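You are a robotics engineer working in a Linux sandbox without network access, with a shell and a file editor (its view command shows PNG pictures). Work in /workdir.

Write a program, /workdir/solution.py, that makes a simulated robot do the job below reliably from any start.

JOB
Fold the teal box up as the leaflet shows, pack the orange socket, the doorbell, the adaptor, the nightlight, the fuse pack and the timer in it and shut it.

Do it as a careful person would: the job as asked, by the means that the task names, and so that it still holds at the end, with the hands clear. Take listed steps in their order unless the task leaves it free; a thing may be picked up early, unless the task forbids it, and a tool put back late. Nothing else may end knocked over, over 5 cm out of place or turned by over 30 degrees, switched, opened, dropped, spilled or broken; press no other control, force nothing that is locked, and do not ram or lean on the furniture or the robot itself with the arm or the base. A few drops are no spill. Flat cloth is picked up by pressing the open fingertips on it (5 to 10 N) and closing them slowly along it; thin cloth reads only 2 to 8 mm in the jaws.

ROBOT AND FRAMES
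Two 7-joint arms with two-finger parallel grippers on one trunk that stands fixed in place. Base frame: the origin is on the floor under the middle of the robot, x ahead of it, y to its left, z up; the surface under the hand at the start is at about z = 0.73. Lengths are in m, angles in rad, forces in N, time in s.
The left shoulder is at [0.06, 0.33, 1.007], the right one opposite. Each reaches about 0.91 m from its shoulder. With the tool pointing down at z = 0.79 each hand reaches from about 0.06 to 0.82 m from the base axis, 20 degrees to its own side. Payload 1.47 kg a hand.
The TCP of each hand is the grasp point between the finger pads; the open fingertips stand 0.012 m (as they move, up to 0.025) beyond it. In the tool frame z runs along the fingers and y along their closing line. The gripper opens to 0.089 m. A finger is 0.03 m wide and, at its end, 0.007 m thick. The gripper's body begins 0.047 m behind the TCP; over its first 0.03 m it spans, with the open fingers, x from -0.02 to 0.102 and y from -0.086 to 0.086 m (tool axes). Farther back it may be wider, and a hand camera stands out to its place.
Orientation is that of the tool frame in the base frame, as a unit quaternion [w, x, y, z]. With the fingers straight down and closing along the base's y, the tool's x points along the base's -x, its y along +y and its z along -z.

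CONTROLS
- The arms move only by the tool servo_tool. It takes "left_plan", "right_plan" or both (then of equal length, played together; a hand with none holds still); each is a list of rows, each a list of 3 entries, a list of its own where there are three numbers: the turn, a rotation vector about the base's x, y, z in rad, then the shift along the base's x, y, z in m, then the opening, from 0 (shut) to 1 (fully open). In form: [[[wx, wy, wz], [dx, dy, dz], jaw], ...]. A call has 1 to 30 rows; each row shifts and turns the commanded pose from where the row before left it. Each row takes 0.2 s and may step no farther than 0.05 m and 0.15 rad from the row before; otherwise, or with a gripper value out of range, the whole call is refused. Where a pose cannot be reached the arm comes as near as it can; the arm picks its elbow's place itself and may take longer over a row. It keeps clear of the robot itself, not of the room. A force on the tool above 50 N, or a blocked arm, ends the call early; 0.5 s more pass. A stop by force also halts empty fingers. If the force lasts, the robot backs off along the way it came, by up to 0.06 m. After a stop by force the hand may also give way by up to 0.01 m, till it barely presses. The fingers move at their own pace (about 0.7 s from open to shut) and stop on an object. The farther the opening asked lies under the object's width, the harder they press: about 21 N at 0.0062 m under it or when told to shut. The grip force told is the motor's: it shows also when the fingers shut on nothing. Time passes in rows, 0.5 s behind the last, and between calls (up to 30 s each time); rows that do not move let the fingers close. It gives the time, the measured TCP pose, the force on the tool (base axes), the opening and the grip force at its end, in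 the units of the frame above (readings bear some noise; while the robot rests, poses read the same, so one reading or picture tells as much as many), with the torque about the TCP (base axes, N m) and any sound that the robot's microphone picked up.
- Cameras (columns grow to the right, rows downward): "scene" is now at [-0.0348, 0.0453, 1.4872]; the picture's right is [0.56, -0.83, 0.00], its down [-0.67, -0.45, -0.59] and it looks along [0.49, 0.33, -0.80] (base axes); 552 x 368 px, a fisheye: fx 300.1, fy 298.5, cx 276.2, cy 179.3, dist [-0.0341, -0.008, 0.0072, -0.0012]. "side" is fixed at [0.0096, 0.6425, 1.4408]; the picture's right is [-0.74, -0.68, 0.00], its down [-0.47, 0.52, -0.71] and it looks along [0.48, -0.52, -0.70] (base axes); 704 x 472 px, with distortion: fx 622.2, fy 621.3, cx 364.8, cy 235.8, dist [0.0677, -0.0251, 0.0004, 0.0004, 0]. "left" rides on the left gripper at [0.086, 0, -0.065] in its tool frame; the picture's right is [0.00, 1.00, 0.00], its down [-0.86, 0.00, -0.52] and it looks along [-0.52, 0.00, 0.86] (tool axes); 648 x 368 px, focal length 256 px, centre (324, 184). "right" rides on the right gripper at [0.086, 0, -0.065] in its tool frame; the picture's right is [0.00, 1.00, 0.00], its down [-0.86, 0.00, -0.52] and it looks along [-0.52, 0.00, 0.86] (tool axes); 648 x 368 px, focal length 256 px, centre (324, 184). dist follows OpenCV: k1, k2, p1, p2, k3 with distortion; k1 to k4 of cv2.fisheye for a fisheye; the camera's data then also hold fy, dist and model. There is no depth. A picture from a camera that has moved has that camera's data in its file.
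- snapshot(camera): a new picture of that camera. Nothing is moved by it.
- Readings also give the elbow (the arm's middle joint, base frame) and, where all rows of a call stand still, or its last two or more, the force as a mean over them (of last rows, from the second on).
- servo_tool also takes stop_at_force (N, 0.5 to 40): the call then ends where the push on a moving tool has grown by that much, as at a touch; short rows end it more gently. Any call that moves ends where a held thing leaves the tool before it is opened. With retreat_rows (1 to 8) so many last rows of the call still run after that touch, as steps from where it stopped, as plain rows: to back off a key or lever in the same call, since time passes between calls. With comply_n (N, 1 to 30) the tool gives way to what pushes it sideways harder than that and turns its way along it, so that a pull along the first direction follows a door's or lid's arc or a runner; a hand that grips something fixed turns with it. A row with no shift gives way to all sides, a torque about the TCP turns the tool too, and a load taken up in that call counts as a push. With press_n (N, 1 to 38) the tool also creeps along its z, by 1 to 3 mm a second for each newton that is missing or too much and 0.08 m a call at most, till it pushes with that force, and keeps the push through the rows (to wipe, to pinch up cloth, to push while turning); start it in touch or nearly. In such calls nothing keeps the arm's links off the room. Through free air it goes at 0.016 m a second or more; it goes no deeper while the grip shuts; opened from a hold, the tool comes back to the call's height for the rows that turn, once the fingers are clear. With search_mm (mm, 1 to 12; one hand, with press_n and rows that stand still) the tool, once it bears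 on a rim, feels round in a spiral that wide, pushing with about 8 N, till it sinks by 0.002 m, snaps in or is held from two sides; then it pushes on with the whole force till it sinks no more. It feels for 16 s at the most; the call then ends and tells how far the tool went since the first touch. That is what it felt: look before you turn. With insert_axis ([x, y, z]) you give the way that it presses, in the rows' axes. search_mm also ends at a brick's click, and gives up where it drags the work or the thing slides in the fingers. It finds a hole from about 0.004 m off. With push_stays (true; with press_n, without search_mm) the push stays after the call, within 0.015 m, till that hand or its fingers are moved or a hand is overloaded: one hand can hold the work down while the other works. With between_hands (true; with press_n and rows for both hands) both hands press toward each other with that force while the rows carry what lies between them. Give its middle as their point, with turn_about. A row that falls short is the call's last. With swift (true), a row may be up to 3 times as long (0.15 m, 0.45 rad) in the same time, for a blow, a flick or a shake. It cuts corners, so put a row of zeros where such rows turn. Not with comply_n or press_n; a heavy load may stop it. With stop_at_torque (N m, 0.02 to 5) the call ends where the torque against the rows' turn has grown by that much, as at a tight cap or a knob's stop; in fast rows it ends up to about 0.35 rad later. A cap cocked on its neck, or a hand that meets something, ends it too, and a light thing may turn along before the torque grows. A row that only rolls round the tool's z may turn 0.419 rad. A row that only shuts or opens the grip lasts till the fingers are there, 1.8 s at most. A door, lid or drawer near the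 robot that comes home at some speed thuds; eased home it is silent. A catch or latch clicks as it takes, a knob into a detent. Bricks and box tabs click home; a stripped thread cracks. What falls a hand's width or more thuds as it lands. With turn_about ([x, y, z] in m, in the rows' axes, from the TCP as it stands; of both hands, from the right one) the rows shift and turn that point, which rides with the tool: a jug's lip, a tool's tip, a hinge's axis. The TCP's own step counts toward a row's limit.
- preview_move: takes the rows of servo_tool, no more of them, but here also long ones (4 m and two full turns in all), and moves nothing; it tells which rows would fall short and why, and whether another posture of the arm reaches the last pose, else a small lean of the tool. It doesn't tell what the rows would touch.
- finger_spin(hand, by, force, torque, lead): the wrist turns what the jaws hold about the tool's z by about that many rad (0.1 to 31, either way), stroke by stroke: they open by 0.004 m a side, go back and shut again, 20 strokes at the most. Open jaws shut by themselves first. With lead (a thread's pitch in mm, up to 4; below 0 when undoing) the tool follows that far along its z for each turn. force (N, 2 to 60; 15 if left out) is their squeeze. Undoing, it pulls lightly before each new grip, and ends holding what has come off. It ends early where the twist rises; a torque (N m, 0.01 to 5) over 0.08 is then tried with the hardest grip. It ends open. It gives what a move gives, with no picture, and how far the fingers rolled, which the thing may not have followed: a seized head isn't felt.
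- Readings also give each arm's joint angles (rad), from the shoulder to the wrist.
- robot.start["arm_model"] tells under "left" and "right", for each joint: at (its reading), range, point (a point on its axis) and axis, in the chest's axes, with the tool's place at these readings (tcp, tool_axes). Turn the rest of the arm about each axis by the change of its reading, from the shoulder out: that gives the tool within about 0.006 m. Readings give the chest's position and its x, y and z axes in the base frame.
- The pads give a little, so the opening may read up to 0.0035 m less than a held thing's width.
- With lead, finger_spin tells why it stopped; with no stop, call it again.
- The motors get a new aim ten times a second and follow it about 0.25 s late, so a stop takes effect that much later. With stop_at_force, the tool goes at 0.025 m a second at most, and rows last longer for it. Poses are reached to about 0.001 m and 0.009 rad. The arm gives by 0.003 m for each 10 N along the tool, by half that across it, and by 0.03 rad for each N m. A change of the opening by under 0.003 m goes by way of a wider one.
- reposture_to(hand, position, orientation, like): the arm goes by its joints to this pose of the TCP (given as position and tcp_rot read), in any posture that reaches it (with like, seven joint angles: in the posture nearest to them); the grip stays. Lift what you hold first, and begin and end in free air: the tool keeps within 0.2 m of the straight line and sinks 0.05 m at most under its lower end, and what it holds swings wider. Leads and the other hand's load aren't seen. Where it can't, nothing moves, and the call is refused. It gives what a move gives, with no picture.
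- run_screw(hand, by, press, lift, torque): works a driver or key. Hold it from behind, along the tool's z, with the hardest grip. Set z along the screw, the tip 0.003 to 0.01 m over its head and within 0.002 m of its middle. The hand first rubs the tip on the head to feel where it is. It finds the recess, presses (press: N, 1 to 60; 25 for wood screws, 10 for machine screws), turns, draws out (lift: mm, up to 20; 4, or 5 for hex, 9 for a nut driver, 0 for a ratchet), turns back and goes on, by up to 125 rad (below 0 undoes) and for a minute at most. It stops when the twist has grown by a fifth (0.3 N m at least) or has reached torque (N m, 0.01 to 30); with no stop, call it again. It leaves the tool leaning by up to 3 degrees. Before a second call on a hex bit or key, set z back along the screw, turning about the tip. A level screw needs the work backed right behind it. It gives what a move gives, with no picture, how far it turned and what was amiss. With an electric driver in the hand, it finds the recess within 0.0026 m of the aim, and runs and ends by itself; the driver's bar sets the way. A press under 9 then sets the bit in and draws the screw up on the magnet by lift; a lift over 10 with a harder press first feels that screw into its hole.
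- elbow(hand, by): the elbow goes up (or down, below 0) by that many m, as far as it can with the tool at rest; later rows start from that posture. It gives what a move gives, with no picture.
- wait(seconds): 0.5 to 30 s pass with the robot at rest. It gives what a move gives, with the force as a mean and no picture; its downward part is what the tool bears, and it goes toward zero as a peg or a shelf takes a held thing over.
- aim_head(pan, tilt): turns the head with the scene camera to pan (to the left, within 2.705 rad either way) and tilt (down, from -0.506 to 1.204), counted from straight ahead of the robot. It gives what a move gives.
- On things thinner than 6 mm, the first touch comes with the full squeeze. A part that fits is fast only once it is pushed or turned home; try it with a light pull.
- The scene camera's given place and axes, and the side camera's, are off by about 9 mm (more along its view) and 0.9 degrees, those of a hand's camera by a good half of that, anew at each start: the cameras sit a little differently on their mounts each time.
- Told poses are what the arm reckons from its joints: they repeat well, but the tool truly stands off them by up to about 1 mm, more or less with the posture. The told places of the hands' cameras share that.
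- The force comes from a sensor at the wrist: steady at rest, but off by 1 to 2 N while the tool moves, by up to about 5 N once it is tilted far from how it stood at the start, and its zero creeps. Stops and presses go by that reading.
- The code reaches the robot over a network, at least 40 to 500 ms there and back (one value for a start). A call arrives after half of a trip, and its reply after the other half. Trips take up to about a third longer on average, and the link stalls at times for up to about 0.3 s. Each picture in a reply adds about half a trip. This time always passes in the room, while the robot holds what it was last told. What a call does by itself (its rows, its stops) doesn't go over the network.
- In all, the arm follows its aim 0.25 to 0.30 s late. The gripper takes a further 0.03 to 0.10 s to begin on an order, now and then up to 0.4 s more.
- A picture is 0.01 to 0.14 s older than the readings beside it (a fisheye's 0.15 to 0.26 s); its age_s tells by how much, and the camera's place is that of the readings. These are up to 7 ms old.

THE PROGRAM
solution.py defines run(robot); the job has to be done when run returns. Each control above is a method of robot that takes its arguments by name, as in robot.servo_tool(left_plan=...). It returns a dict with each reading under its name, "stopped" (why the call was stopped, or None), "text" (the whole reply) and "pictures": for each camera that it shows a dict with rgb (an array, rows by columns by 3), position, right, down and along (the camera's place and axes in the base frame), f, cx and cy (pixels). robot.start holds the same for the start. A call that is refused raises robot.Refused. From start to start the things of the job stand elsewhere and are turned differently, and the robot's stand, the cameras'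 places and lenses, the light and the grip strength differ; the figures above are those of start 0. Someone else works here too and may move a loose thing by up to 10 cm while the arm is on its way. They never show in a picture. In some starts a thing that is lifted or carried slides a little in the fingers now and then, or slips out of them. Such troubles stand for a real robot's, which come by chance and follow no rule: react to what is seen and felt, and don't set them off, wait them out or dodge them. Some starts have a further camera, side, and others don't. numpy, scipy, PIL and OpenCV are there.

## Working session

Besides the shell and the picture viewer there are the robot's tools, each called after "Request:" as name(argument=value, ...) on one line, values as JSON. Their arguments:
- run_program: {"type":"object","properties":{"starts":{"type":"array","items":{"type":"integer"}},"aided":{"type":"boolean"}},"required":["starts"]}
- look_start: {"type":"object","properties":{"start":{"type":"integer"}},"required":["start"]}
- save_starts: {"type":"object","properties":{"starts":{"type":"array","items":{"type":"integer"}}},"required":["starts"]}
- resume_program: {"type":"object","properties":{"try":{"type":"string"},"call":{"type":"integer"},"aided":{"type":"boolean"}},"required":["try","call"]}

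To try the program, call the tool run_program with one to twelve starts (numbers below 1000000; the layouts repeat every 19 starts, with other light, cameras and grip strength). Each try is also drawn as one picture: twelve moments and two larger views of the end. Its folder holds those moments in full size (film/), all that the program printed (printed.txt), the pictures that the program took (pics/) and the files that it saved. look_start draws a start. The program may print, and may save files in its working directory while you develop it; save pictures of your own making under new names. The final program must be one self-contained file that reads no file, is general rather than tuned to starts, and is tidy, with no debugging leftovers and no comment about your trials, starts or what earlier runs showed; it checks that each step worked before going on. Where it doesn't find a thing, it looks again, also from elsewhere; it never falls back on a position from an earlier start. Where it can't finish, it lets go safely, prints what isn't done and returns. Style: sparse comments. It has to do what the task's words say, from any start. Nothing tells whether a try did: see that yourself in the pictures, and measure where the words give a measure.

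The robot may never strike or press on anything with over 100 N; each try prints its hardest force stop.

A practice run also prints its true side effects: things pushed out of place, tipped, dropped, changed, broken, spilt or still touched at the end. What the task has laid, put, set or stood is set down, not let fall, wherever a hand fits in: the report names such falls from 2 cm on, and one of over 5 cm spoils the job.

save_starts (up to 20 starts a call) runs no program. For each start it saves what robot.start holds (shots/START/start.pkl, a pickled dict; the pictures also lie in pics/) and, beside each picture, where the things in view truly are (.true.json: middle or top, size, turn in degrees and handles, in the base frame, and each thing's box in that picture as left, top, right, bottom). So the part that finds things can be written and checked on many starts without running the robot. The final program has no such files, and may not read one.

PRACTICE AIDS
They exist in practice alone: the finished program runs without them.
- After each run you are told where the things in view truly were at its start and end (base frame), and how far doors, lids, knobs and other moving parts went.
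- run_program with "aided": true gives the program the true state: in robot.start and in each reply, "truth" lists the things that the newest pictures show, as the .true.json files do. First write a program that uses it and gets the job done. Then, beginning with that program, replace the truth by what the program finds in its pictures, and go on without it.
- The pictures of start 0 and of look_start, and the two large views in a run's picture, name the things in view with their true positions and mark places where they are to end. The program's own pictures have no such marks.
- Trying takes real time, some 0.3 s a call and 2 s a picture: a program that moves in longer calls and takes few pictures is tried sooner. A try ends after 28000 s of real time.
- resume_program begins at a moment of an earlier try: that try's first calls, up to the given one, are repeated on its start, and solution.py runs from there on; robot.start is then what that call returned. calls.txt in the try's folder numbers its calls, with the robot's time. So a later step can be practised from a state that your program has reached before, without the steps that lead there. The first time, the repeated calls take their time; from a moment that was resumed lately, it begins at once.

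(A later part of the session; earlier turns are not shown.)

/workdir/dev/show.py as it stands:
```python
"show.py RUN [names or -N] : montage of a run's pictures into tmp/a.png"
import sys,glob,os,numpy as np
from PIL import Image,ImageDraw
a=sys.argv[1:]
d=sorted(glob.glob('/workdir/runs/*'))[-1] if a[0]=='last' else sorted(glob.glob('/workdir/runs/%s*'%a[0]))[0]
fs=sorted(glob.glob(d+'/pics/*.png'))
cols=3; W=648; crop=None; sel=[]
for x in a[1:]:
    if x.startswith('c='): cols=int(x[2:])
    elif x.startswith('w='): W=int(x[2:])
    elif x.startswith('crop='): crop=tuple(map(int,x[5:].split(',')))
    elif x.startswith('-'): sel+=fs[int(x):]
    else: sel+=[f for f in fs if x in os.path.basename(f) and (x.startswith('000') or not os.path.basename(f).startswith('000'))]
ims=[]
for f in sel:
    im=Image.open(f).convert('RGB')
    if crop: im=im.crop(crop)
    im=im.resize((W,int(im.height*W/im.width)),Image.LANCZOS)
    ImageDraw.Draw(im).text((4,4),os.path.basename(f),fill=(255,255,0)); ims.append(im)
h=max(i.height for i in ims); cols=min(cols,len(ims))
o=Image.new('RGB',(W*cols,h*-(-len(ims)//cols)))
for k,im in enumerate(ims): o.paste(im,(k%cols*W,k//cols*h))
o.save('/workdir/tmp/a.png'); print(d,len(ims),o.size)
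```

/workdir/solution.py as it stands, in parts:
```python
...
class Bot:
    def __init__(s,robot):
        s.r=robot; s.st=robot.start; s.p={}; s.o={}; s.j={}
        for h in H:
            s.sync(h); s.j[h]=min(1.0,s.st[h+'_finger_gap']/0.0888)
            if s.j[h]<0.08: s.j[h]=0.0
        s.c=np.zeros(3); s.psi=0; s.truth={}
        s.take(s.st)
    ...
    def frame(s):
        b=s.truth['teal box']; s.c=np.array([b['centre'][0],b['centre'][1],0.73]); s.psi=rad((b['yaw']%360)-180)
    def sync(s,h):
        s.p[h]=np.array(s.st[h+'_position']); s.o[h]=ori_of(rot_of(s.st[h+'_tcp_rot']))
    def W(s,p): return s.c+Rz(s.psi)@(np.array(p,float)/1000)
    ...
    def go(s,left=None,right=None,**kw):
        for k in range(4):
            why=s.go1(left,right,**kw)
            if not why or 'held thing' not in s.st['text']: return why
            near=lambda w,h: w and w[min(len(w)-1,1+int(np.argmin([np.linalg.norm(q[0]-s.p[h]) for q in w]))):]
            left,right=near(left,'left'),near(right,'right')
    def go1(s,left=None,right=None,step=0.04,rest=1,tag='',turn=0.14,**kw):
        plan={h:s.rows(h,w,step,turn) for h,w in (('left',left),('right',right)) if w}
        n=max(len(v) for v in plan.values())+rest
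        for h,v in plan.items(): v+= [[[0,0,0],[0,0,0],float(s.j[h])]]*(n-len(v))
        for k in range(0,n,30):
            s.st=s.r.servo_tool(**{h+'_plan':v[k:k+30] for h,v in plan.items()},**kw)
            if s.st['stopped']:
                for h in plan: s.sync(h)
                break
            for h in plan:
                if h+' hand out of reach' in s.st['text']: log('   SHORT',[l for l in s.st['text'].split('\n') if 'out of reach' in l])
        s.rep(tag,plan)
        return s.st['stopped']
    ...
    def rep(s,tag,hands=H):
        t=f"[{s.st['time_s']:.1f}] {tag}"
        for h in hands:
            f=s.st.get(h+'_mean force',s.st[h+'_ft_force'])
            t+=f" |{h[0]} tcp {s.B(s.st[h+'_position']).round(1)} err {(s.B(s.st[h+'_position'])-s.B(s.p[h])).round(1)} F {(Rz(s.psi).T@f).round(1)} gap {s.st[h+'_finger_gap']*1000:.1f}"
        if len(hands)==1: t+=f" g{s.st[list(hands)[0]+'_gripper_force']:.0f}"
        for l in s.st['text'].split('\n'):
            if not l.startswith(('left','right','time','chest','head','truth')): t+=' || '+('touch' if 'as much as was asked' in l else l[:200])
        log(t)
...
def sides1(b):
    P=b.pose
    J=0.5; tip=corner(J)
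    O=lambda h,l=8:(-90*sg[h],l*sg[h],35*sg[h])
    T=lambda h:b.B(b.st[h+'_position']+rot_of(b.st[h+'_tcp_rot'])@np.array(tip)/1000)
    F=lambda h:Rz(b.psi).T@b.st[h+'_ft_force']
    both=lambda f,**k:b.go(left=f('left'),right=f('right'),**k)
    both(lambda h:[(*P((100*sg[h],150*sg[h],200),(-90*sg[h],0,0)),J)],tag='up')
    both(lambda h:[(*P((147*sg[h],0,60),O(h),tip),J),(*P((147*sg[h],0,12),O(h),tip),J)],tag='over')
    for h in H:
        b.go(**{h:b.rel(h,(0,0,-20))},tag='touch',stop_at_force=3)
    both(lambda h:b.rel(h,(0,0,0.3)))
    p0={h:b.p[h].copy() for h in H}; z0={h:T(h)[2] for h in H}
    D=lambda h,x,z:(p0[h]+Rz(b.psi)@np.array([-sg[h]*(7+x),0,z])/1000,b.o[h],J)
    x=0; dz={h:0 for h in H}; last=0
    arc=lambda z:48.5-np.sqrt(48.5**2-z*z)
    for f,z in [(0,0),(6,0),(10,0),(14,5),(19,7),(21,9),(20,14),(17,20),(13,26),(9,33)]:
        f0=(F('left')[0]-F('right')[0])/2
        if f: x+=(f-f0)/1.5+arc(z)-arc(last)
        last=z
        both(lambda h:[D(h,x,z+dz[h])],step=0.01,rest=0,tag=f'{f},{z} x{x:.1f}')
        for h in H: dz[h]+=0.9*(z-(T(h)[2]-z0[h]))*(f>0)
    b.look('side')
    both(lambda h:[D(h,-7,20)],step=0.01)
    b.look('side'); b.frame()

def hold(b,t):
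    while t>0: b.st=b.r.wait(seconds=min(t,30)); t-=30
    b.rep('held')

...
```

View /workdir/tmp/a.png

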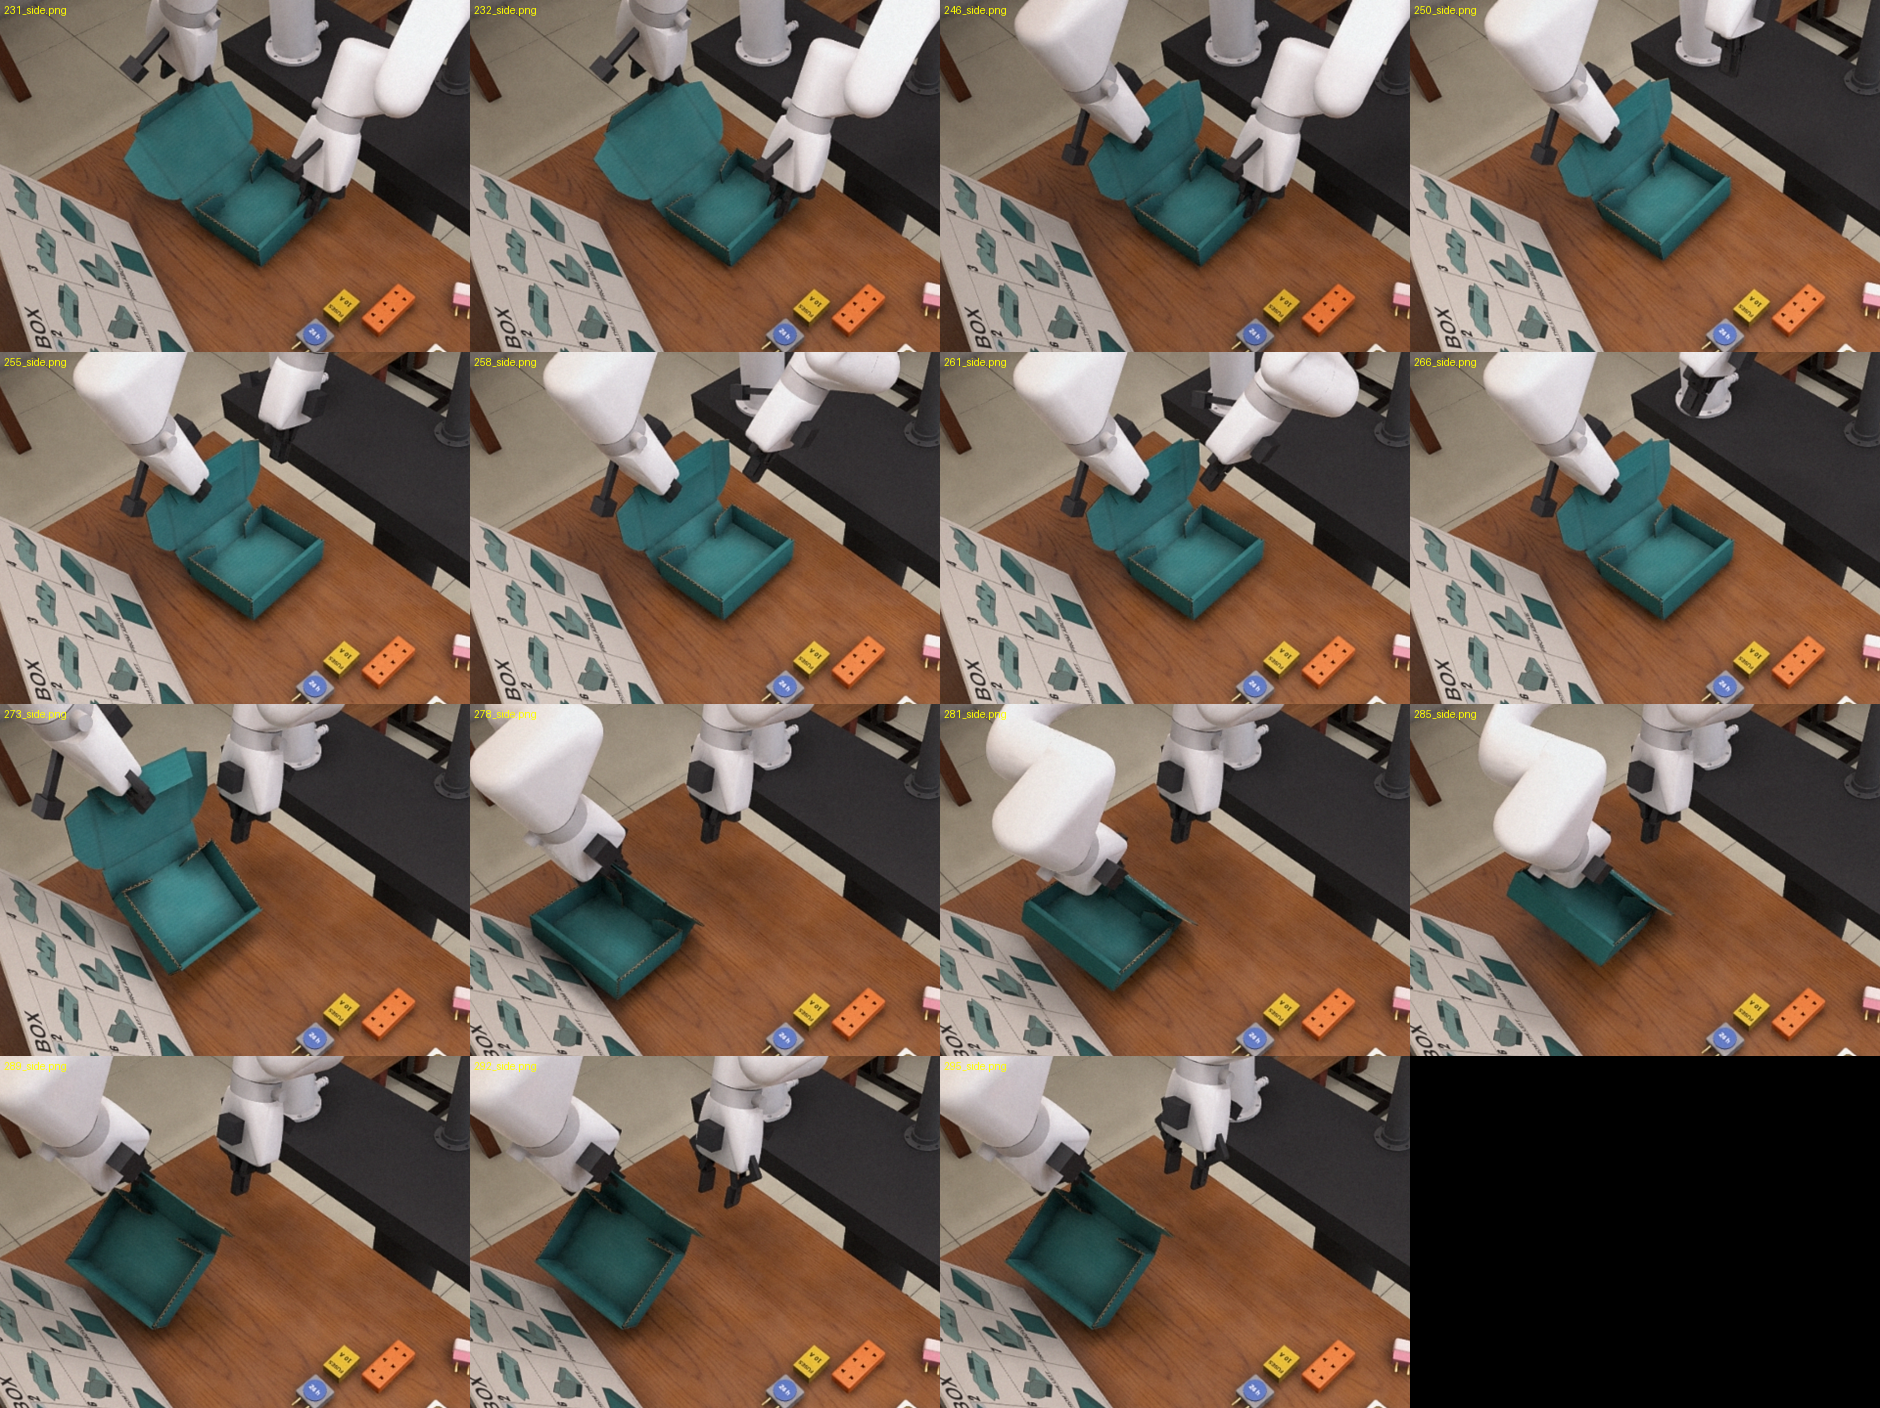

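```bash
cd /workdir
cat > dev/core.py <<'E'
import re
import time
from collections import namedtuple

import cv2
import numpy as np
from scipy.optimize import least_squares
from scipy.spatial.transform import Rotation

HANDS = ('left', 'right')
SIDE = {'left': 1, 'right': -1}
FULL_GAP = 88.8
TABLE = 0.73

Pose = namedtuple('Pose', 'p axes gap')


class Failed(Exception):
    pass


def sin(a):
    return np.sin(np.radians(a))


def cos(a):
    return np.cos(np.radians(a))


def turn(x=0., y=0., z=0.):
    return Rotation.from_rotvec(np.radians([x, y, z])).as_matrix()


def aim(az, lean_x=0., lean_y=0.):
    """Axes of a hand that points down, its camera at azimuth az, its wrist leaning along x and y."""
    return turn(-lean_y, lean_x) @ turn(z=az) @ np.diag([1., -1., -1.])


def tip_depth(gap):
    """How far the fingertips stand beyond the TCP, in mm."""
    return np.sqrt(55 ** 2 - (gap / 2 - 8.9) ** 2) - 30


class Frame:
    """A frame whose own coordinates are in mm."""

    def __init__(self, origin, axes):
        self.origin, self.axes = np.array(origin, float), axes

    @classmethod
    def on_table(cls, x, y, yaw):
        return cls((x, y, TABLE), turn(z=yaw))

    @property
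    def yaw(self):
        return np.degrees(np.arctan2(self.axes[1, 0], self.axes[0, 0]))

    def point(self, p):
        return self.origin + np.asarray(p, float) @ self.axes.T / 1000

    def local(self, p):
        return (np.asarray(p) - self.origin) @ self.axes * 1000

    def sub(self, p, axes=np.eye(3)):
        return Frame(self.point(p), self.axes @ axes)

    def swung(self, p, axes):
        """This frame, turned about its point p."""
        return self.sub(p, axes).sub(-np.asarray(p, float))

    def pose(self, p, axes, gap=0., at=(0, 0, 0), grip=False):
        """The pose that has the point `at` of the hand, counted from the middle of its fingertips, at p."""
        axes = self.axes @ axes
        off = np.array([at[0], at[1], at[2] + tip_depth(gap)]) / 1000
        return Pose(self.point(p) - axes @ off, axes, 0. if grip else gap)


def angles_of(hand, pose):
    """Inverse of aim, with the azimuth on the turn that the wrist can reach."""
    up = -pose.axes[:, 2]
    flat = np.hypot(up[0], up[1])
    lean = up[:2] / max(flat, 1e-9) * np.degrees(np.arctan2(flat, up[2]))
    x = turn(-lean[1], lean[0]).T @ pose.axes[:, 0]
    arm = pose.p + 0.247 * up - (0.06, 0.33 * SIDE[hand], 0)
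    middle = np.degrees(np.arctan2(arm[1], arm[0]))
    az = (np.degrees(np.arctan2(x[1], x[0])) - middle + 180) % 360 - 180 + middle
    return np.array([az, *lean])


class Arms:
    def __init__(self, robot):
        self.robot, self.state, self.heard, self.at = robot, robot.start, '', {}
        for hand in HANDS:
            self.at[hand] = self.measured(hand)

    def measured(self, hand):
        w, x, y, z = self.state[hand + '_tcp_rot']
        gap = self.at[hand].gap if hand in self.at else min(self.gap(hand), FULL_GAP)
        return Pose(np.array(self.state[hand + '_position']), Rotation.from_quat([x, y, z, w]).as_matrix(), gap)

    def gap(self, hand):
        return self.state[hand + '_finger_gap'] * 1000

    def force(self, hand):
        return np.array(self.state[hand + '_ft_force'])

    def shifted(self, hand, by=(0, 0, 0), gap=None):
        now = self.at[hand]
        return Pose(now.p + np.asarray(by) / 1000, now.axes, now.gap if gap is None else gap)

    def spread(self, ways, step):
        """The poses of each row. Ways of equal length keep in step."""
        legs = {}
        for hand, way in ways.items():
            ends = [self.at[hand]] + way
            turns = [angles_of(hand, pose) for pose in ends]
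            legs[hand] = [(a.p, b.p, s, t, b.gap) for a, b, s, t in zip(ends, ends[1:], turns, turns[1:])]
        counts = {hand: [int(np.ceil(max(1, np.linalg.norm(q - p) * 1000 / step,
                                         (abs(t[0] - s[0]) + np.linalg.norm((t - s)[1:])) / 8.1) - 1e-6))
                         for p, q, s, t, _ in leg] for hand, leg in legs.items()}
        if len({len(c) for c in counts.values()}) == 1:
            counts = dict.fromkeys(counts, np.max(list(counts.values()), axis=0))
        return {hand: [Pose(p + (q - p) * k / n, aim(*(s + (t - s) * k / n)), gap)
                       for (p, q, s, t, gap), n in zip(leg, counts[hand]) for k in range(1, n + 1)]
                for hand, leg in legs.items()}

    def rows(self, hand, poses):
        return [[Rotation.from_matrix(b.axes @ a.axes.T).as_rotvec().tolist(), (b.p - a.p).tolist(),
                 float(np.clip(b.gap / FULL_GAP, 0, 1))] for a, b in zip([self.at[hand]] + poses, poses)]

    def move(self, step=40., rest=1, **options):
        """Follows the ways given as left= and right=. Tells whether a touch ended the move."""
        ways = {hand: options.pop(hand) for hand in HANDS if hand in options}
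        ways = {hand: [way] if isinstance(way, Pose) else list(way) for hand, way in ways.items()}
        todo = self.spread(ways, step)
        length = max(map(len, todo.values())) + rest
        todo = {hand: poses + poses[-1:] * (length - len(poses)) for hand, poses in todo.items()}
        self.heard, hitches = '', 0
        while any(todo.values()):
            self.state = self.robot.servo_tool(
                **{hand + '_plan': self.rows(hand, poses[:30]) for hand, poses in todo.items()}, **options)
            text, stopped = self.state['text'], self.state['stopped']
            self.heard += ' '.join(re.findall(r'heard: (.*)', text))
            row = re.search(r'stopped in row (\d+)', text)
            done = int(row.group(1)) if stopped and row else 30
            for hand, poses in todo.items():
                self.at[hand] = poses[:done][-1]
                if stopped or hand + ' hand out of reach' in text:
                    self.at[hand] = self.measured(hand)
            if stopped and 'held thing' in text and hitches < 12:
                hitches += 1
                todo = self.spread({hand: poses[max(done - 2, 0):] or poses[-1:] for hand, poses in todo.items()}, 48)
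                length = max(map(len, todo.values()))
                todo = {hand: poses + poses[-1:] * (length - len(poses)) for hand, poses in todo.items()}
                continue
            if stopped and 'stop_at_force' in options and 'as much as was asked' in text:
                return True
            if stopped:
                raise Failed('a move was stopped: ' + str(stopped))
            for hand, poses in todo.items():
                if np.linalg.norm(self.at[hand].p - poses[:30][-1].p) > 0.004:
                    raise Failed(f'the {hand} hand cannot reach its place')
            todo = {hand: poses[30:] for hand, poses in todo.items()}
        return False

    def jaws(self, rest=2, **gaps):
        self.move(rest=rest, **{hand: self.shifted(hand, gap=gap) for hand, gap in gaps.items()})

    def wait(self, seconds):
        self.state = self.robot.wait(seconds=seconds)
E
cat > dev/dbg.py <<'E'

# ---- development aids
np.set_printoptions(precision=4, suppress=True, linewidth=200)
def log(*a):
    with open('log.txt','a') as f: print(*a,file=f)
class Dbg(Arms):
    def __init__(s,robot):
        super().__init__(robot); s.truth={}; s.take(robot.start); s.F=Frame((0,0,TABLE),np.eye(3))
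        for h in HANDS:
            if s.state[h+'_gripper_force']>10: s.at[h]=s.at[h]._replace(gap=0.)
    def take(s,r):
        d={t['name']:t for t in r.get('truth',[])}; s.truth.update(d); return d
    def box(s):
        b=s.truth['teal box']; s.F=Frame.on_table(*b['centre'][:2],b['yaw']%360-180); return s.F
    def move(s,tag='',**k):
        hands=[h for h in HANDS if h in k]
        try: return super().move(**k)
        finally: s.rep(tag,hands)
    def rep(s,tag,hands=HANDS):
        st=s.state; t=f"[{st['time_s']:.1f}] {tag}"
        for h in hands:
            p=s.F.local(st[h+'_position'])
            t+=f" |{h[0]} {p.round(1)} e{(p-s.F.local(s.at[h].p)).round(1)} F{(s.force(h)@s.F.axes).round(1)} gap {s.gap(h):.1f}"
        for l in st['text'].split('\n'):
            if 'out of reach' in l or not l.startswith(('left','right','time','chest','head','truth')): t+=' || '+('touch' if 'as much as was asked' in l else l[:170])
        log(t)
    def look(s,*cams):
        seen={}
        for c in cams or ('side',):
            try: seen.update(s.take(s.robot.snapshot(camera=c)))
            except s.robot.Refused: pass
        b=s.truth.get('teal box')
        if b: log('    ',b['centre'],b['yaw'],b['tilt'],' '.join(f"{''.join(w[0] for w in n.split()[2:])}={t['now']}" for n,t in sorted(seen.items()) if 'now' in t and abs(t['now'])>0.5))
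E
cat > dev/lid.py <<'E'

def rise(e):
    return np.array([0, -cos(e), sin(e)])


def lid_frame(box, back, lid):
    """Origin in the lid's hinge, x along it, y out of the lid's inner face, z toward the flap."""
    return box.sub((0, -74, 1.5) + 49 * rise(back), turn(x=90 - lid))


def carried(grip_frame, grip, frame):
    """The pose that brings a held thing from grip_frame to frame."""
    axes = frame.axes @ grip_frame.axes.T
    return Pose(frame.point(grip_frame.local(grip.p)), axes @ grip.axes, grip.gap)


def fold_wing(a, lid, hand, su, most=158, hold=15):
    def at(angle, away=0, up=0):
        r = np.interp(angle, [20, 70], [35, 30])
        axes = aim(-90, su * np.interp(angle, [0, 100], [15, 30]), np.interp(angle, [30, 120], [0, 20]))
        along, out = np.array([su * cos(angle), sin(angle), 0]), np.array([su * sin(angle), -cos(angle), 0])
        return lid.pose((87 * su, 0, 97 + up) + r * along + (1.5 + away) * out, axes,
                        at=(-16 * np.tanh(3 * cos(angle)), 7 * su, -1))
    a.move(**{hand: [at(0, 15, 90), at(0, 15)]}, tag='behind')
    a.move(**{hand: [at(t) for t in range(0, 41, 8)]}, tag='40'); a.look('side', hand)
    a.move(**{hand: [at(t) for t in range(48, 97, 8)]}, tag='96'); a.look('side', hand)
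    a.move(**{hand: [at(t) for t in [*range(104, most, 8), most]]}, rest=2, tag='max'); a.look('side', hand)
    a.wait(hold)
    a.move(**{hand: [at(t) for t in range(most, 80, -12)] + [at(80, 15), at(80, 25, 90)]}, tag='back'); a.look('side', hand)
E
cat > dev/e1.py <<'E'
def run(robot):
    a=Dbg(robot); a.look('side'); box=a.box()
    lid=lid_frame(box,44,51)
    G=lambda f,su,s,n,gap,**k:f.pose((su*(25+(s-95)*0.364),n,s),aim(90-90*su,20*su),gap,**k)
    a.move(right=[G(lid,1,215,6,36),G(lid,1,170,6,36)],rest=2,tag='over')
    a.move(right=[G(lid,1,120,6,36),G(lid,1,95,9,34)],step=8,tag='95')
    a.look('right')
    a.move(right=[G(lid,1,95,g/2-3,g) for g in (24,16)]+[G(lid,1,95,2.5,8,grip=True)],rest=3,tag='shut')
    a.look('right','side')
    grip=a.at['right']
    a.jaws(left=36)
    a.move(left=[box.pose((-70,71.5,100),aim(0,-30),36),box.pose((-60,250,250),aim(0),0)],tag='away')
    up=lambda t,z:lid_frame(box.sub((0,0,z)).swung((0,76,0),turn(x=-t)),44,51)
    way=[up(t,t*0.6) for t in (5,13,26,39)]
    end=Frame((0.38,0,way[-1].origin[2]),turn(z=-90))
    way+=[Frame(way[-1].origin*(1-k)+k*end.origin,turn(z=box.yaw*(1-k)-90*k)) for k in (.25,.5,.75,1)]
    a.move(right=[carried(lid,grip,f) for f in way],tag='carry')
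    a.F=lid=end
    a.look('side','scene')
    fold_wing(a,lid,'left',-1)
    a.move(left=[G(lid,-1,230,2.5,40),G(lid,-1,165,2.5,40)],tag='hand over')
    a.move(left=G(lid,-1,95,2.5,40),step=20)
    a.move(left=[G(lid,-1,95,2.5,g) for g in (30,20)]+[G(lid,-1,95,2.5,8,grip=True)],rest=3,tag='shut')
    a.move(right=[G(lid,1,95,2.5,g) for g in (20,30,40)],rest=2,tag='open')
    a.move(right=[G(lid,1,230,2.5,40)])
    a.look('side','right')
    fold_wing(a,lid,'right',1)
E
cat > dev/mk <<'E'
#!/bin/bash
cd /workdir; cat dev/core.py dev/dbg.py "$@" > solution.py; python3 -m py_compile solution.py
E
chmod +x dev/mk; dev/mk dev/lid.py dev/e1.py
```

```text
(no output)
```

Request:
resume_program(try="026_start9", call=193, aided=true)

```text
start 9: the program ran to its end; ended at 557 s after 50 calls; force stops 0; side effects: pk box lid is still touched; pk box flap is still touched; picture: runs/028_start9/film.png
truly, at the start (base frame, m): teal box middle [0.422, -0.035, 0.731], turned -175.0 degrees; orange socket middle [0.419, 0.262, 0.74], turned -180.0 degrees; teal box inside top [0.422, -0.037, 0.733], turned -175.0 degrees; doorbell middle [0.429, 0.384, 0.74], turned -91.0 degrees; adaptor middle [0.618, 0.311, 0.74], turned -179.0 degrees; nightlight middle [0.321, 0.336, 0.74], turned 120.0 degrees; fuse pack middle [0.469, 0.206, 0.74], turned -88.0 degrees; timer middle [0.543, 0.212, 0.74], turned 88.0 degrees; teal box left side middle [0.538, -0.025, 0.731], turned to 0.0 degrees (shut 90.0, open 0.0); teal box front wall middle [0.413, 0.063, 0.731], turned to -0.0 degrees (shut 90.0, open 0.0); teal box back wall middle [0.431, -0.133, 0.731], turned to -0.0 degrees (shut 90.0, open 0.0); teal box left front ear middle [0.529, 0.075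, 0.731], turned to -0.0 degrees (shut 90.0, open 0.0); teal box left back ear middle [0.546, -0.122, 0.731], turned to 0.0 degrees (shut 90.0, open 0.0); teal box wall top middle [0.411, 0.091, 0.731], turned to -0.0 degrees (shut 90.0, open 0.0); teal box inner wall middle [0.408, 0.118, 0.731], turned to -0.0 degrees (shut 90.0, open 0.0); teal box right side middle [0.306, -0.045, 0.731], turned to 0.0 degrees (shut 90.0, open 0.0)
truly, at the end (base frame, m): teal box middle [0.437, -0.002, 0.807], turned 90.0 degrees; orange socket middle [0.419, 0.262, 0.74], turned -180.0 degrees; teal box inside top [0.437, -0.002, 0.809], turned 90.0 degrees; doorbell middle [0.429, 0.384, 0.74], turned -91.0 degrees; adaptor middle [0.618, 0.311, 0.74], turned -179.0 degrees; nightlight middle [0.321, 0.336, 0.74], turned 120.0 degrees; fuse pack middle [0.469, 0.206, 0.74], turned -88.0 degrees; timer middle [0.543, 0.212, 0.74], turned 88.0 degrees; teal box lid flap middle [0.383, 0.002, 1.029], turned to 172.0 degrees (shut 90.0, open 0.0); teal box lid middle [0.381, 0.001, 0.98], turned to 4.1 degrees (shut 90.0, open 0.0); teal box right lid wing middle [0.382, 0.107, 0.981], turned to -0.3 degrees (shut 90.0, open 0.0); teal box left lid wing middle [0.399, -0.087, 0.984], turned to 87.0 degrees (shut 90.0, open 0.0); teal box back wall middle [0.385, 0.0, 0.886], turned to 36.7 degrees (shut 90.0, open 0.0); teal box right back ear middle [0.412, 0.064, 0.872], turned to 98.4 degrees (shut 90.0, open 0.0); teal box left back ear middle [0.41, -0.065, 0.874], turned to 96.7 degrees (shut 90.0, open 0.0); teal box right side middle [0.456, 0.09, 0.822], turned to 89.4 degrees (shut 90.0, open 0.0)
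truly, parts that move: teal box left side turns from 90 (shut) to 0 (open) degrees: 0 at the start, 0 to 89.4 on the way, 89.2 at the end; teal box front wall turns from 90 (shut) to 0 (open) degrees: -0 at the start, -0 to 90 on the way, 89.5 at the end; teal box back wall turns from 90 (shut) to 0 (open) degrees: -0 at the start, -0 to 40 on the way, 36.7 at the end; teal box left front ear turns from 90 (shut) to 0 (open) degrees: -0 at the start, -0 to -0 on the way, -0 at the end; teal box left back ear turns from 90 (shut) to 0 (open) degrees: 0 at the start, 0 to 97 on the way, 96.7 at the end; teal box wall top turns from 90 (shut) to 0 (open) degrees: -0 at the start, -0 to 82.8 on the way, 82.4 at the end; teal box inner wall turns from 90 (shut) to 0 (open) degrees: -0 at the start, -0 to 97.7 on the way, 96.6 at the end; teal box right side turns from 90 (shut) to 0 (open) degrees: 0 at the start, 0 to 89.6 on the way, 89.4 at the end
```

```bash
cd /workdir && dev/L 250 | head -70; python3 dev/show.py last side c=4 w=400 crop=40,0,520,360
```

```text
 [0.421, -0.031, 0.732] -174.0 0 fw=89.6 iw=97.7 ls=89.4 l=6.7 lf=61.0 rbe=98.6 rs=89.6 wt=82.7
[451.9] over |r [60.1 -225.5 189. ] e[-0.5 0.4 -0.1] F[-1. 0.3 -0.8] gap 36.0
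[456.2] 95 |r [33.5 -176.7 132.4] e[0.2 -0.2 -0.5] F[-0.5 0.5 -0.6] gap 38.4
 [0.42, -0.032, 0.732] -175.0 0 fw=89.6 iw=97.7 l=7.6 lf=117.9 rbe=98.6 rs=89.5 wt=82.8
[458.5] shut |r [34.1 -181.5 128.6] e[0.6 0.3 -0.4] F[-0.2 1.4 -0.5] gap 38.4
 [0.42, -0.032, 0.733] -174.0 1 fw=90.0 iw=97.7 l=4.7 lf=121.8 rbe=98.6 rs=89.5 wt=82.8
[460.4] |l [-43.8 70.5 43.9] e[-0.4 -0.1 0. ] F[-0.1 0.5 -0.4] gap 35.7
[463.0] away |l [-60.3 250. 273.8] e[-0.3 -0. -0.5] F[-0.2 0.1 0. ] gap 0.0
[468.5] carry |r [-37.9 1. 285.9] e[0.6 -0.6 0. ] F[0.1 -0. -0.9] gap 8.4
 [0.433, 0.009, 0.809] 90.0 49 bw=36.3 lbe=97.0 ls=89.4 l=3.5 lf=172.0 rbe=98.5
[475.4] behind |l [-134. -32.4 116.3] e[0.8 0. -1.4] F[-0.3 -0.1 0. ] gap 0.0
[477.5] 40 |l [-128.6 4.3 114.6] e[-0.4 -0.9 -2.2] F[-4. -4.1 0.2] gap 0.0
 [0.438, 0.002, 0.809] 86.0 50 bw=36.3 lbe=97.0 l=3.5 lf=172.0 rbe=98.5 rlw=11.3 rs=89.5
[480.8] 96 |l [-104.9 39.8 110.7] e[-2.5 -0.1 -1.3] F[-8.2 -6.3 2.7] gap 0.0
 [0.429, -0.016, 0.803] 70.0 55 bw=36.3 lbe=97.0 l=3.6 lf=172.0 rbe=98.5 rlw=11.4 rs=89.5
[483.8] max |l [-84.6 39. 107.1] e[-8.8 4.4 -0.1] F[-18. -1.4 2.7] gap 0.0
 [0.422, -0.019, 0.8] 66.0 57 bw=36.3 lbe=96.9 l=4.1 lf=172.0 rbe=98.5 rlw=8.8 rs=89.5
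[502.9] back |l [-134.6 21. 204.1] e[0.8 -0.4 -1.5] F[-0. -0.3 0.2] gap 0.0
 [0.435, 0.001, 0.808] 90.0 48 bw=36.8 lbe=96.8 ls=89.3 l=4.5 lf=172.0 rbe=98.4
[512.3] hand over |l [-58.8 3.1 184.1] e[-0.2 0.6 -3.3] F[-0.2 -0.3 -0.4] gap 39.9
[514.0] |l [-33.3 3.7 115.8] e[-0.1 1.2 -1.6] F[-2.6 -0.6 2.6] gap 39.9
[516.5] shut |l [-33.7 3.7 115.9] e[-0.2 1.2 -2.4] F[-1. -1.7 2.4] gap 8.4
[518.4] open |r [33.4 3.3 117.2] e[0.2 0.8 -0.2] F[0.1 -0. -0.2] gap 40.5
[520.0] |r [82.3 3.1 252.2] e[-0. 0.6 -0.2] F[0.1 0.2 -0.4] gap 40.5
 [0.438, -0.001, 0.807] 90.0 48 bw=36.7 lbe=96.8 l=4.1 lf=172.0 rbe=98.4 rs=89.4
[529.5] behind |r [133.6 -31.2 117.8] e[-1.2 1.2 0.1] F[-0.2 0.1 -0.2] gap 0.0
[531.6] 40 |r [128.6 5.9 116.8] e[0.4 0.7 0. ] F[4. -4. -0.1] gap 0.0
 [0.441, 0.004, 0.807] 92.0 48 bw=36.7 lbe=96.8 llw=20.0 ls=89.2 l=4.1 lf=172.0 rbe=98.4
[534.2] 96 |r [102.9 42.1 111.5] e[0.5 2.2 -0.5] F[3.4 -2.2 0.1] gap 0.0
 [0.439, 0.002, 0.806] 91.0 48 bw=36.7 lbe=96.8 llw=91.5 ls=89.2 l=4.1 lf=172.0 rbe=98.4
[537.3] max |r [76.7 38.8 107.8] e[0.9 4.2 0.6] F[3.6 1.5 -0.8] gap 0.0
 [0.436, 0.0, 0.806] 89.0 48 bw=36.7 lbe=96.8 llw=144.6 ls=89.2 l=4.1 lf=172.0 rbe=98.4
[556.4] back |r [134.8 22.7 205.4] e[-0.6 1.3 -0.2] F[-0.4 -0.2 -0.5] gap 0.0
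 [0.437, -0.002, 0.807] 90.0 48 bw=36.7 lbe=96.7 llw=87.0 l=4.1 lf=172.0 rbe=98.4 rs=89.4
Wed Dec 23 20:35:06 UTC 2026
/workdir/runs/028_start9 13 (1600, 1200)
```

View /workdir/tmp/a.png

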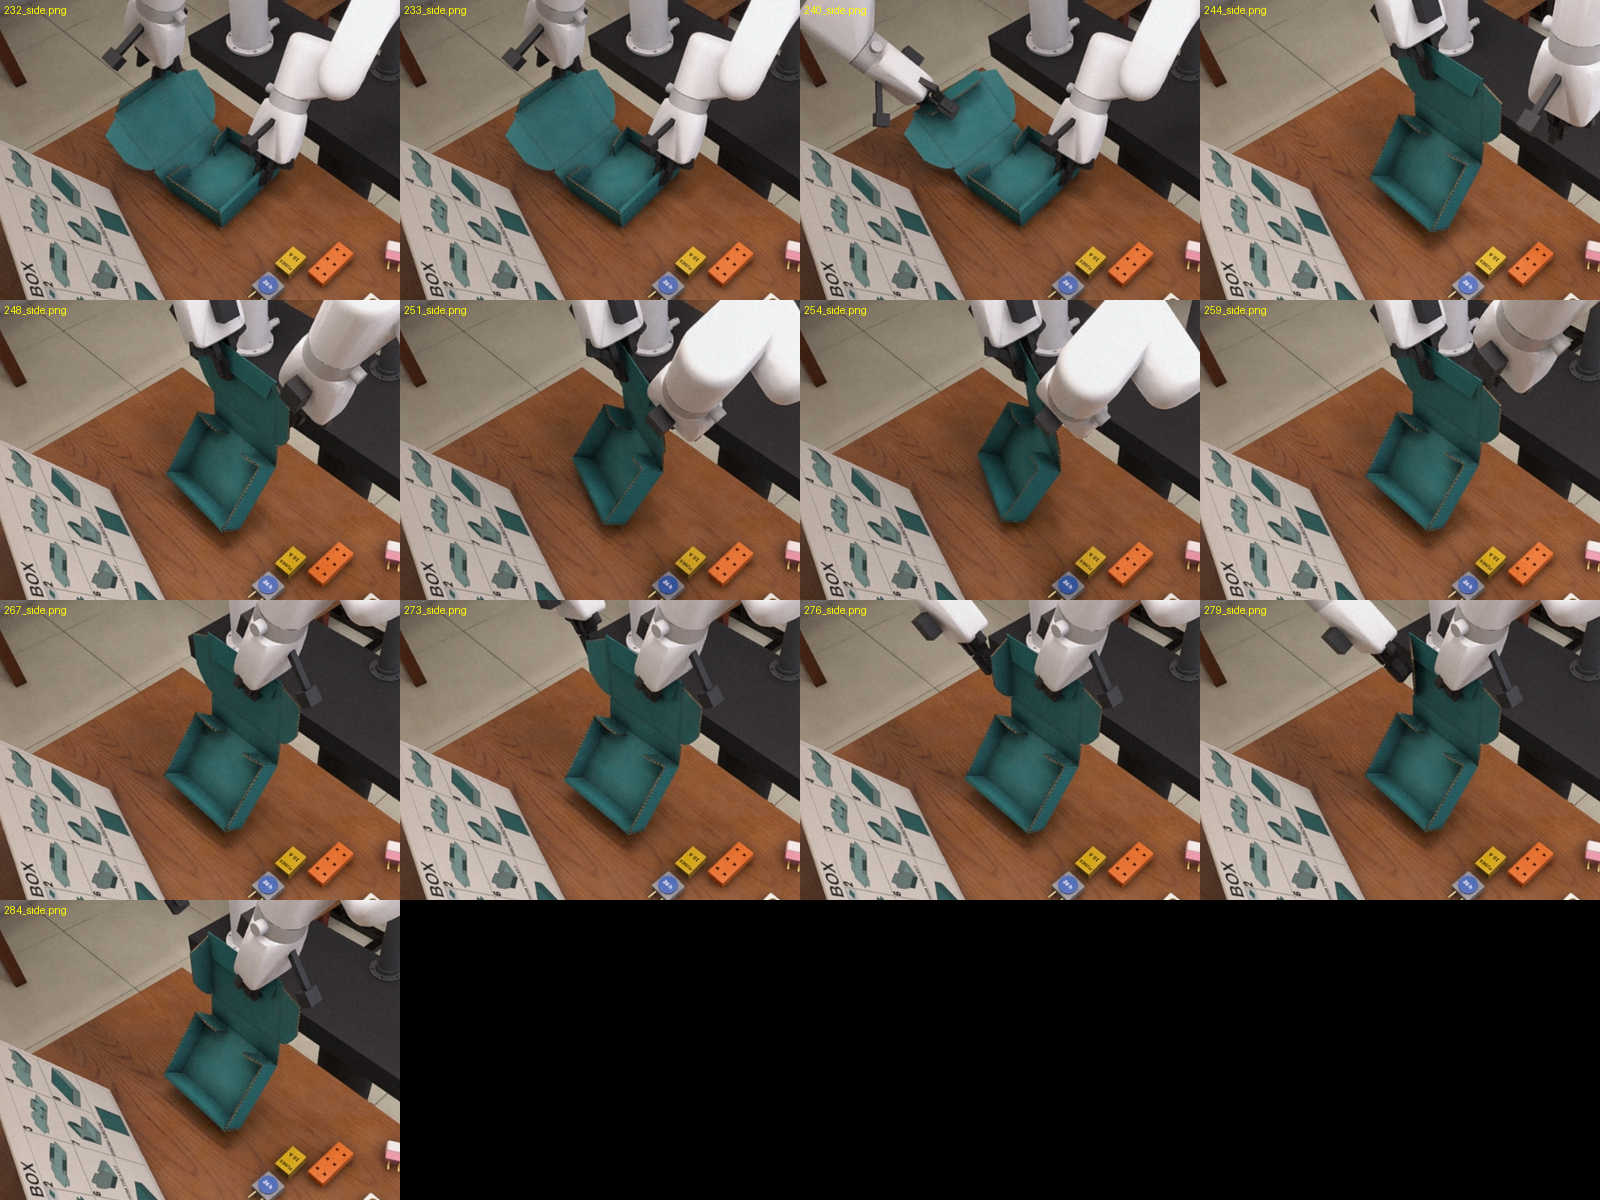

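```bash
cd /workdir
python3 - <<'E'
s=open('dev/lid.py').read()
i=s.index('def fold_wing')
s=s[:i]+'''def on_lid(lid, su, u, s, n, gap, lean=20, **how):
    """The jaws astride the lid from above, the wrist leaning toward the wing on side su."""
    return lid.pose((su * u, n, s), aim(90 - 90 * su, lean * su), gap, **how)


def lid_grip(lid, su, s=88, gap=8, **how):
    return on_lid(lid, su, 25 + (s - 88) * 0.364, s, 2.5, gap, **how)


def squeeze_flap(a, lid):
    def at(angle, r=30, behind=5):
        n, s = r * sin(angle) + 1.5, 138 + r * cos(angle) + 3
        return on_lid(lid, 1, 25 + (s - 88) * 0.364, s, (n - behind) / 2, n + behind)
    a.move(right=[lid_grip(lid, 1, 215, 36), on_lid(lid, 1, 55, 170, 6, 36)], rest=2, tag='over')
    a.move(right=[on_lid(lid, 1, 44, 142, 8, 38)] + [at(t) for t in (100, 115, 130, 140, 150)], step=8, rest=2, tag='150')
    a.look('right')
    a.move(right=[lid_grip(lid, 1, 88, 20), lid_grip(lid, 1, grip=True)], step=8, rest=3, tag='shut')
    a.look('right', 'side')


def fold_wing(a, lid, hand, su, gap=21, hold=15):
    def held(angle, gap, s=97, **how):
        wing = lid.swung((87 * su, 0, 0), turn(z=su * angle))
        return on_lid(wing, su, 87 + 27 + (s - 97) * 0.2, s, 0, gap, 12, **how)

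    def fork(angle, behind=6, r=30, s=92):
        n = r * sin(angle) + 1.5
        return on_lid(lid, su, 87 + r * cos(angle) + 16, s, (n - behind) / 2, n + behind)
    a.move(**{hand: [held(0, 36, 200), held(0, 36)]}, step=25, tag='astride')
    a.move(**{hand: [held(0, 20), held(0, 3, grip=True)]}, rest=3, tag='pinch')
    a.move(**{hand: [held(t, 3, grip=True) for t in range(5, 116, 5)]}, rest=2, tag='115'); a.look('side', hand)
    a.move(**{hand: [held(t, 3, grip=True) for t in range(110, 59, -5)]}, tag='60')
    a.move(**{hand: [held(60, 16)] * 3 + [held(60, 16, 150), on_lid(lid, su, 145, 150, 8, 34)]}, tag='out'); a.look(hand)
    a.move(**{hand: [on_lid(lid, su, 140, 92, 8, 34)]}, tag='beside')
    a.move(**{hand: [on_lid(lid, su, 112, 92, 9, 34)] + [fork(t) for t in (90, 105, 120, 132, 142)]}, step=8, rest=2, tag='142'); a.look('side', hand)
    a.move(**{hand: [on_lid(lid, su, 56, 92, gap / 2 - 0.5, gap)]}, step=8, rest=3, tag='max'); a.look('side', hand)
    a.wait(hold)
    a.move(**{hand: [fork(t) for t in (142, 132, 120, 105, 90)] + [on_lid(lid, su, 125, 92, 9, 36), on_lid(lid, su, 140, 200, 9, 36)]}, step=15, tag='back'); a.look('side', hand)


def hand_over(a, lid, taker, giver, su):
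    a.move(**{taker: [lid_grip(lid, su, 220, 40), lid_grip(lid, su, 160, 40)]}, tag='hand over')
    a.move(**{taker: lid_grip(lid, su, 88, 40)}, step=20)
    a.move(**{taker: [lid_grip(lid, su, 88, 24), lid_grip(lid, su, grip=True)]}, rest=4, tag='shut')
    a.move(**{giver: [lid_grip(lid, -su, 88, 24), lid_grip(lid, -su, 88, 40)]}, rest=2, tag='open')
    a.move(**{giver: lid_grip(lid, -su, 220, 40)})
'''
open('dev/lid.py','w').write(s)
E
cat > dev/e1.py <<'E'
def run(robot):
    a=Dbg(robot); a.look('side'); box=a.box()
    lid0=lid=lid_frame(box,44,51)
    squeeze_flap(a,lid)
    grip=a.at['right']
    a.jaws(left=36)
    a.move(left=[box.pose((-70,71.5,100),aim(0,-30),36),box.pose((-60,250,250),aim(0),0)],tag='away')
    up=lambda t,z:lid_frame(box.sub((0,0,z)).swung((0,76,0),turn(x=-t)),44,51)
    way=[up(t,t*0.7) for t in (0,5,13,26,39)]
    end=Frame((0.38,0,way[-1].origin[2]),turn(z=-90))
    way+=[Frame(way[-1].origin*(1-k)+k*end.origin,turn(z=box.yaw*(1-k)-90*k)) for k in (.25,.5,.75,1)]
    a.move(right=[carried(lid,grip,f) for f in way],tag='carry')
    a.F=lid=end
    fold_wing(a,lid,'left',-1)
    hand_over(a,lid,'left','right',-1)
    fold_wing(a,lid,'right',1)
    hand_over(a,lid,'right','left',1)
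    a.F=box
    a.move(left=box.pose((-60,250,300),aim(0),0))
    a.move(right=[carried(lid0,grip,f) for f in way[::-1]],tag='carry back')
    a.look('side')
    a.move(right=[on_lid(lid0,1,25,88,g/2-4,g) for g in (16,24,32,40,48,56,62)],rest=2,tag='open'); a.look('right')
    a.move(right=[on_lid(lid0,1,25,88,20,70),on_lid(lid0,1,65,200,20,70)],tag='out')
    a.look('right','side')
E
dev/mk dev/lid.py dev/e1.py
```

```text
(no output)
```

Request:
resume_program(try="026_start9", call=193, aided=true)

```text
start 9: the program ran to its end; ended at 593 s after 66 calls; force stops 0; side effects: none; picture: runs/029_start9/film.png
truly, at the start (base frame, m): teal box middle [0.422, -0.035, 0.731], turned -175.0 degrees; orange socket middle [0.419, 0.262, 0.74], turned -180.0 degrees; teal box inside top [0.422, -0.037, 0.733], turned -175.0 degrees; doorbell middle [0.429, 0.384, 0.74], turned -91.0 degrees; adaptor middle [0.618, 0.311, 0.74], turned -179.0 degrees; nightlight middle [0.321, 0.336, 0.74], turned 120.0 degrees; fuse pack middle [0.469, 0.206, 0.74], turned -88.0 degrees; timer middle [0.543, 0.212, 0.74], turned 88.0 degrees; teal box left side middle [0.538, -0.025, 0.731], turned to 0.0 degrees (shut 90.0, open 0.0); teal box front wall middle [0.413, 0.063, 0.731], turned to -0.0 degrees (shut 90.0, open 0.0); teal box back wall middle [0.431, -0.133, 0.731], turned to -0.0 degrees (shut 90.0, open 0.0); teal box left front ear middle [0.529, 0.075, 0.731], turned to -0.0 degrees (shut 90.0, open 0.0); teal box left back ear middle [0.546, -0.122, 0.731], turned to 0.0 degrees (shut 90.0, open 0.0); teal box wall top middle [0.411, 0.091, 0.731], turned to -0.0 degrees (shut 90.0, open 0.0); teal box inner wall middle [0.408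, 0.118, 0.731], turned to -0.0 degrees (shut 90.0, open 0.0); teal box right side middle [0.306, -0.045, 0.731], turned to 0.0 degrees (shut 90.0, open 0.0)
truly, at the end (base frame, m): teal box middle [0.42, -0.032, 0.731], turned -174.0 degrees; orange socket middle [0.419, 0.262, 0.74], turned -180.0 degrees; teal box inside top [0.421, -0.034, 0.733], turned -174.0 degrees; doorbell middle [0.429, 0.384, 0.74], turned -91.0 degrees; adaptor middle [0.618, 0.311, 0.74], turned -179.0 degrees; nightlight middle [0.321, 0.336, 0.74], turned 120.0 degrees; fuse pack middle [0.469, 0.206, 0.74], turned -88.0 degrees; timer middle [0.543, 0.212, 0.74], turned 88.0 degrees; teal box lid flap middle [0.438, -0.21, 0.881], turned to 104.1 degrees (shut 90.0, open 0.0); teal box left lid wing middle [0.521, -0.163, 0.833], turned to 89.1 degrees (shut 90.0, open 0.0); teal box lid middle [0.436, -0.184, 0.819], turned to 6.0 degrees (shut 90.0, open 0.0); teal box right lid wing middle [0.347, -0.181, 0.833], turned to 88.9 degrees (shut 90.0, open 0.0); teal box left back ear middle [0.491, -0.093, 0.756], turned to 96.9 degrees (shut 90.0, open 0.0); teal box back wall middle [0.429, -0.123, 0.749], turned to 44.4 degrees (shut 90.0, open 0.0); teal box right back ear middle [0.363, -0.105, 0.756], turned to 98.5 degrees (shut 90.0, open 0.0); teal box left side middle [0.512, -0.023, 0.756], turned to 89.1 degrees (shut 90.0, open 0.0)
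truly, parts that move: teal box left side turns from 90 (shut) to 0 (open) degrees: 0 at the start, 0 to 89.4 on the way, 89.1 at the end; teal box front wall turns from 90 (shut) to 0 (open) degrees: -0 at the start, -0 to 89.9 on the way, 89.5 at the end; teal box back wall turns from 90 (shut) to 0 (open) degrees: -0 at the start, -0 to 45 on the way, 44.4 at the end; teal box left front ear turns from 90 (shut) to 0 (open) degrees: -0 at the start, -0 to -0 on the way, -0 at the end; teal box left back ear turns from 90 (shut) to 0 (open) degrees: 0 at the start, 0 to 97 on the way, 96.9 at the end; teal box wall top turns from 90 (shut) to 0 (open) degrees: -0 at the start, -0 to 82.8 on the way, 82.5 at the end; teal box inner wall turns from 90 (shut) to 0 (open) degrees: -0 at the start, -0 to 97.7 on the way, 96.6 at the end; teal box right side turns from 90 (shut) to 0 (open) degrees: 0 at the start, 0 to 89.6 on the way, 89.3 at the end
```

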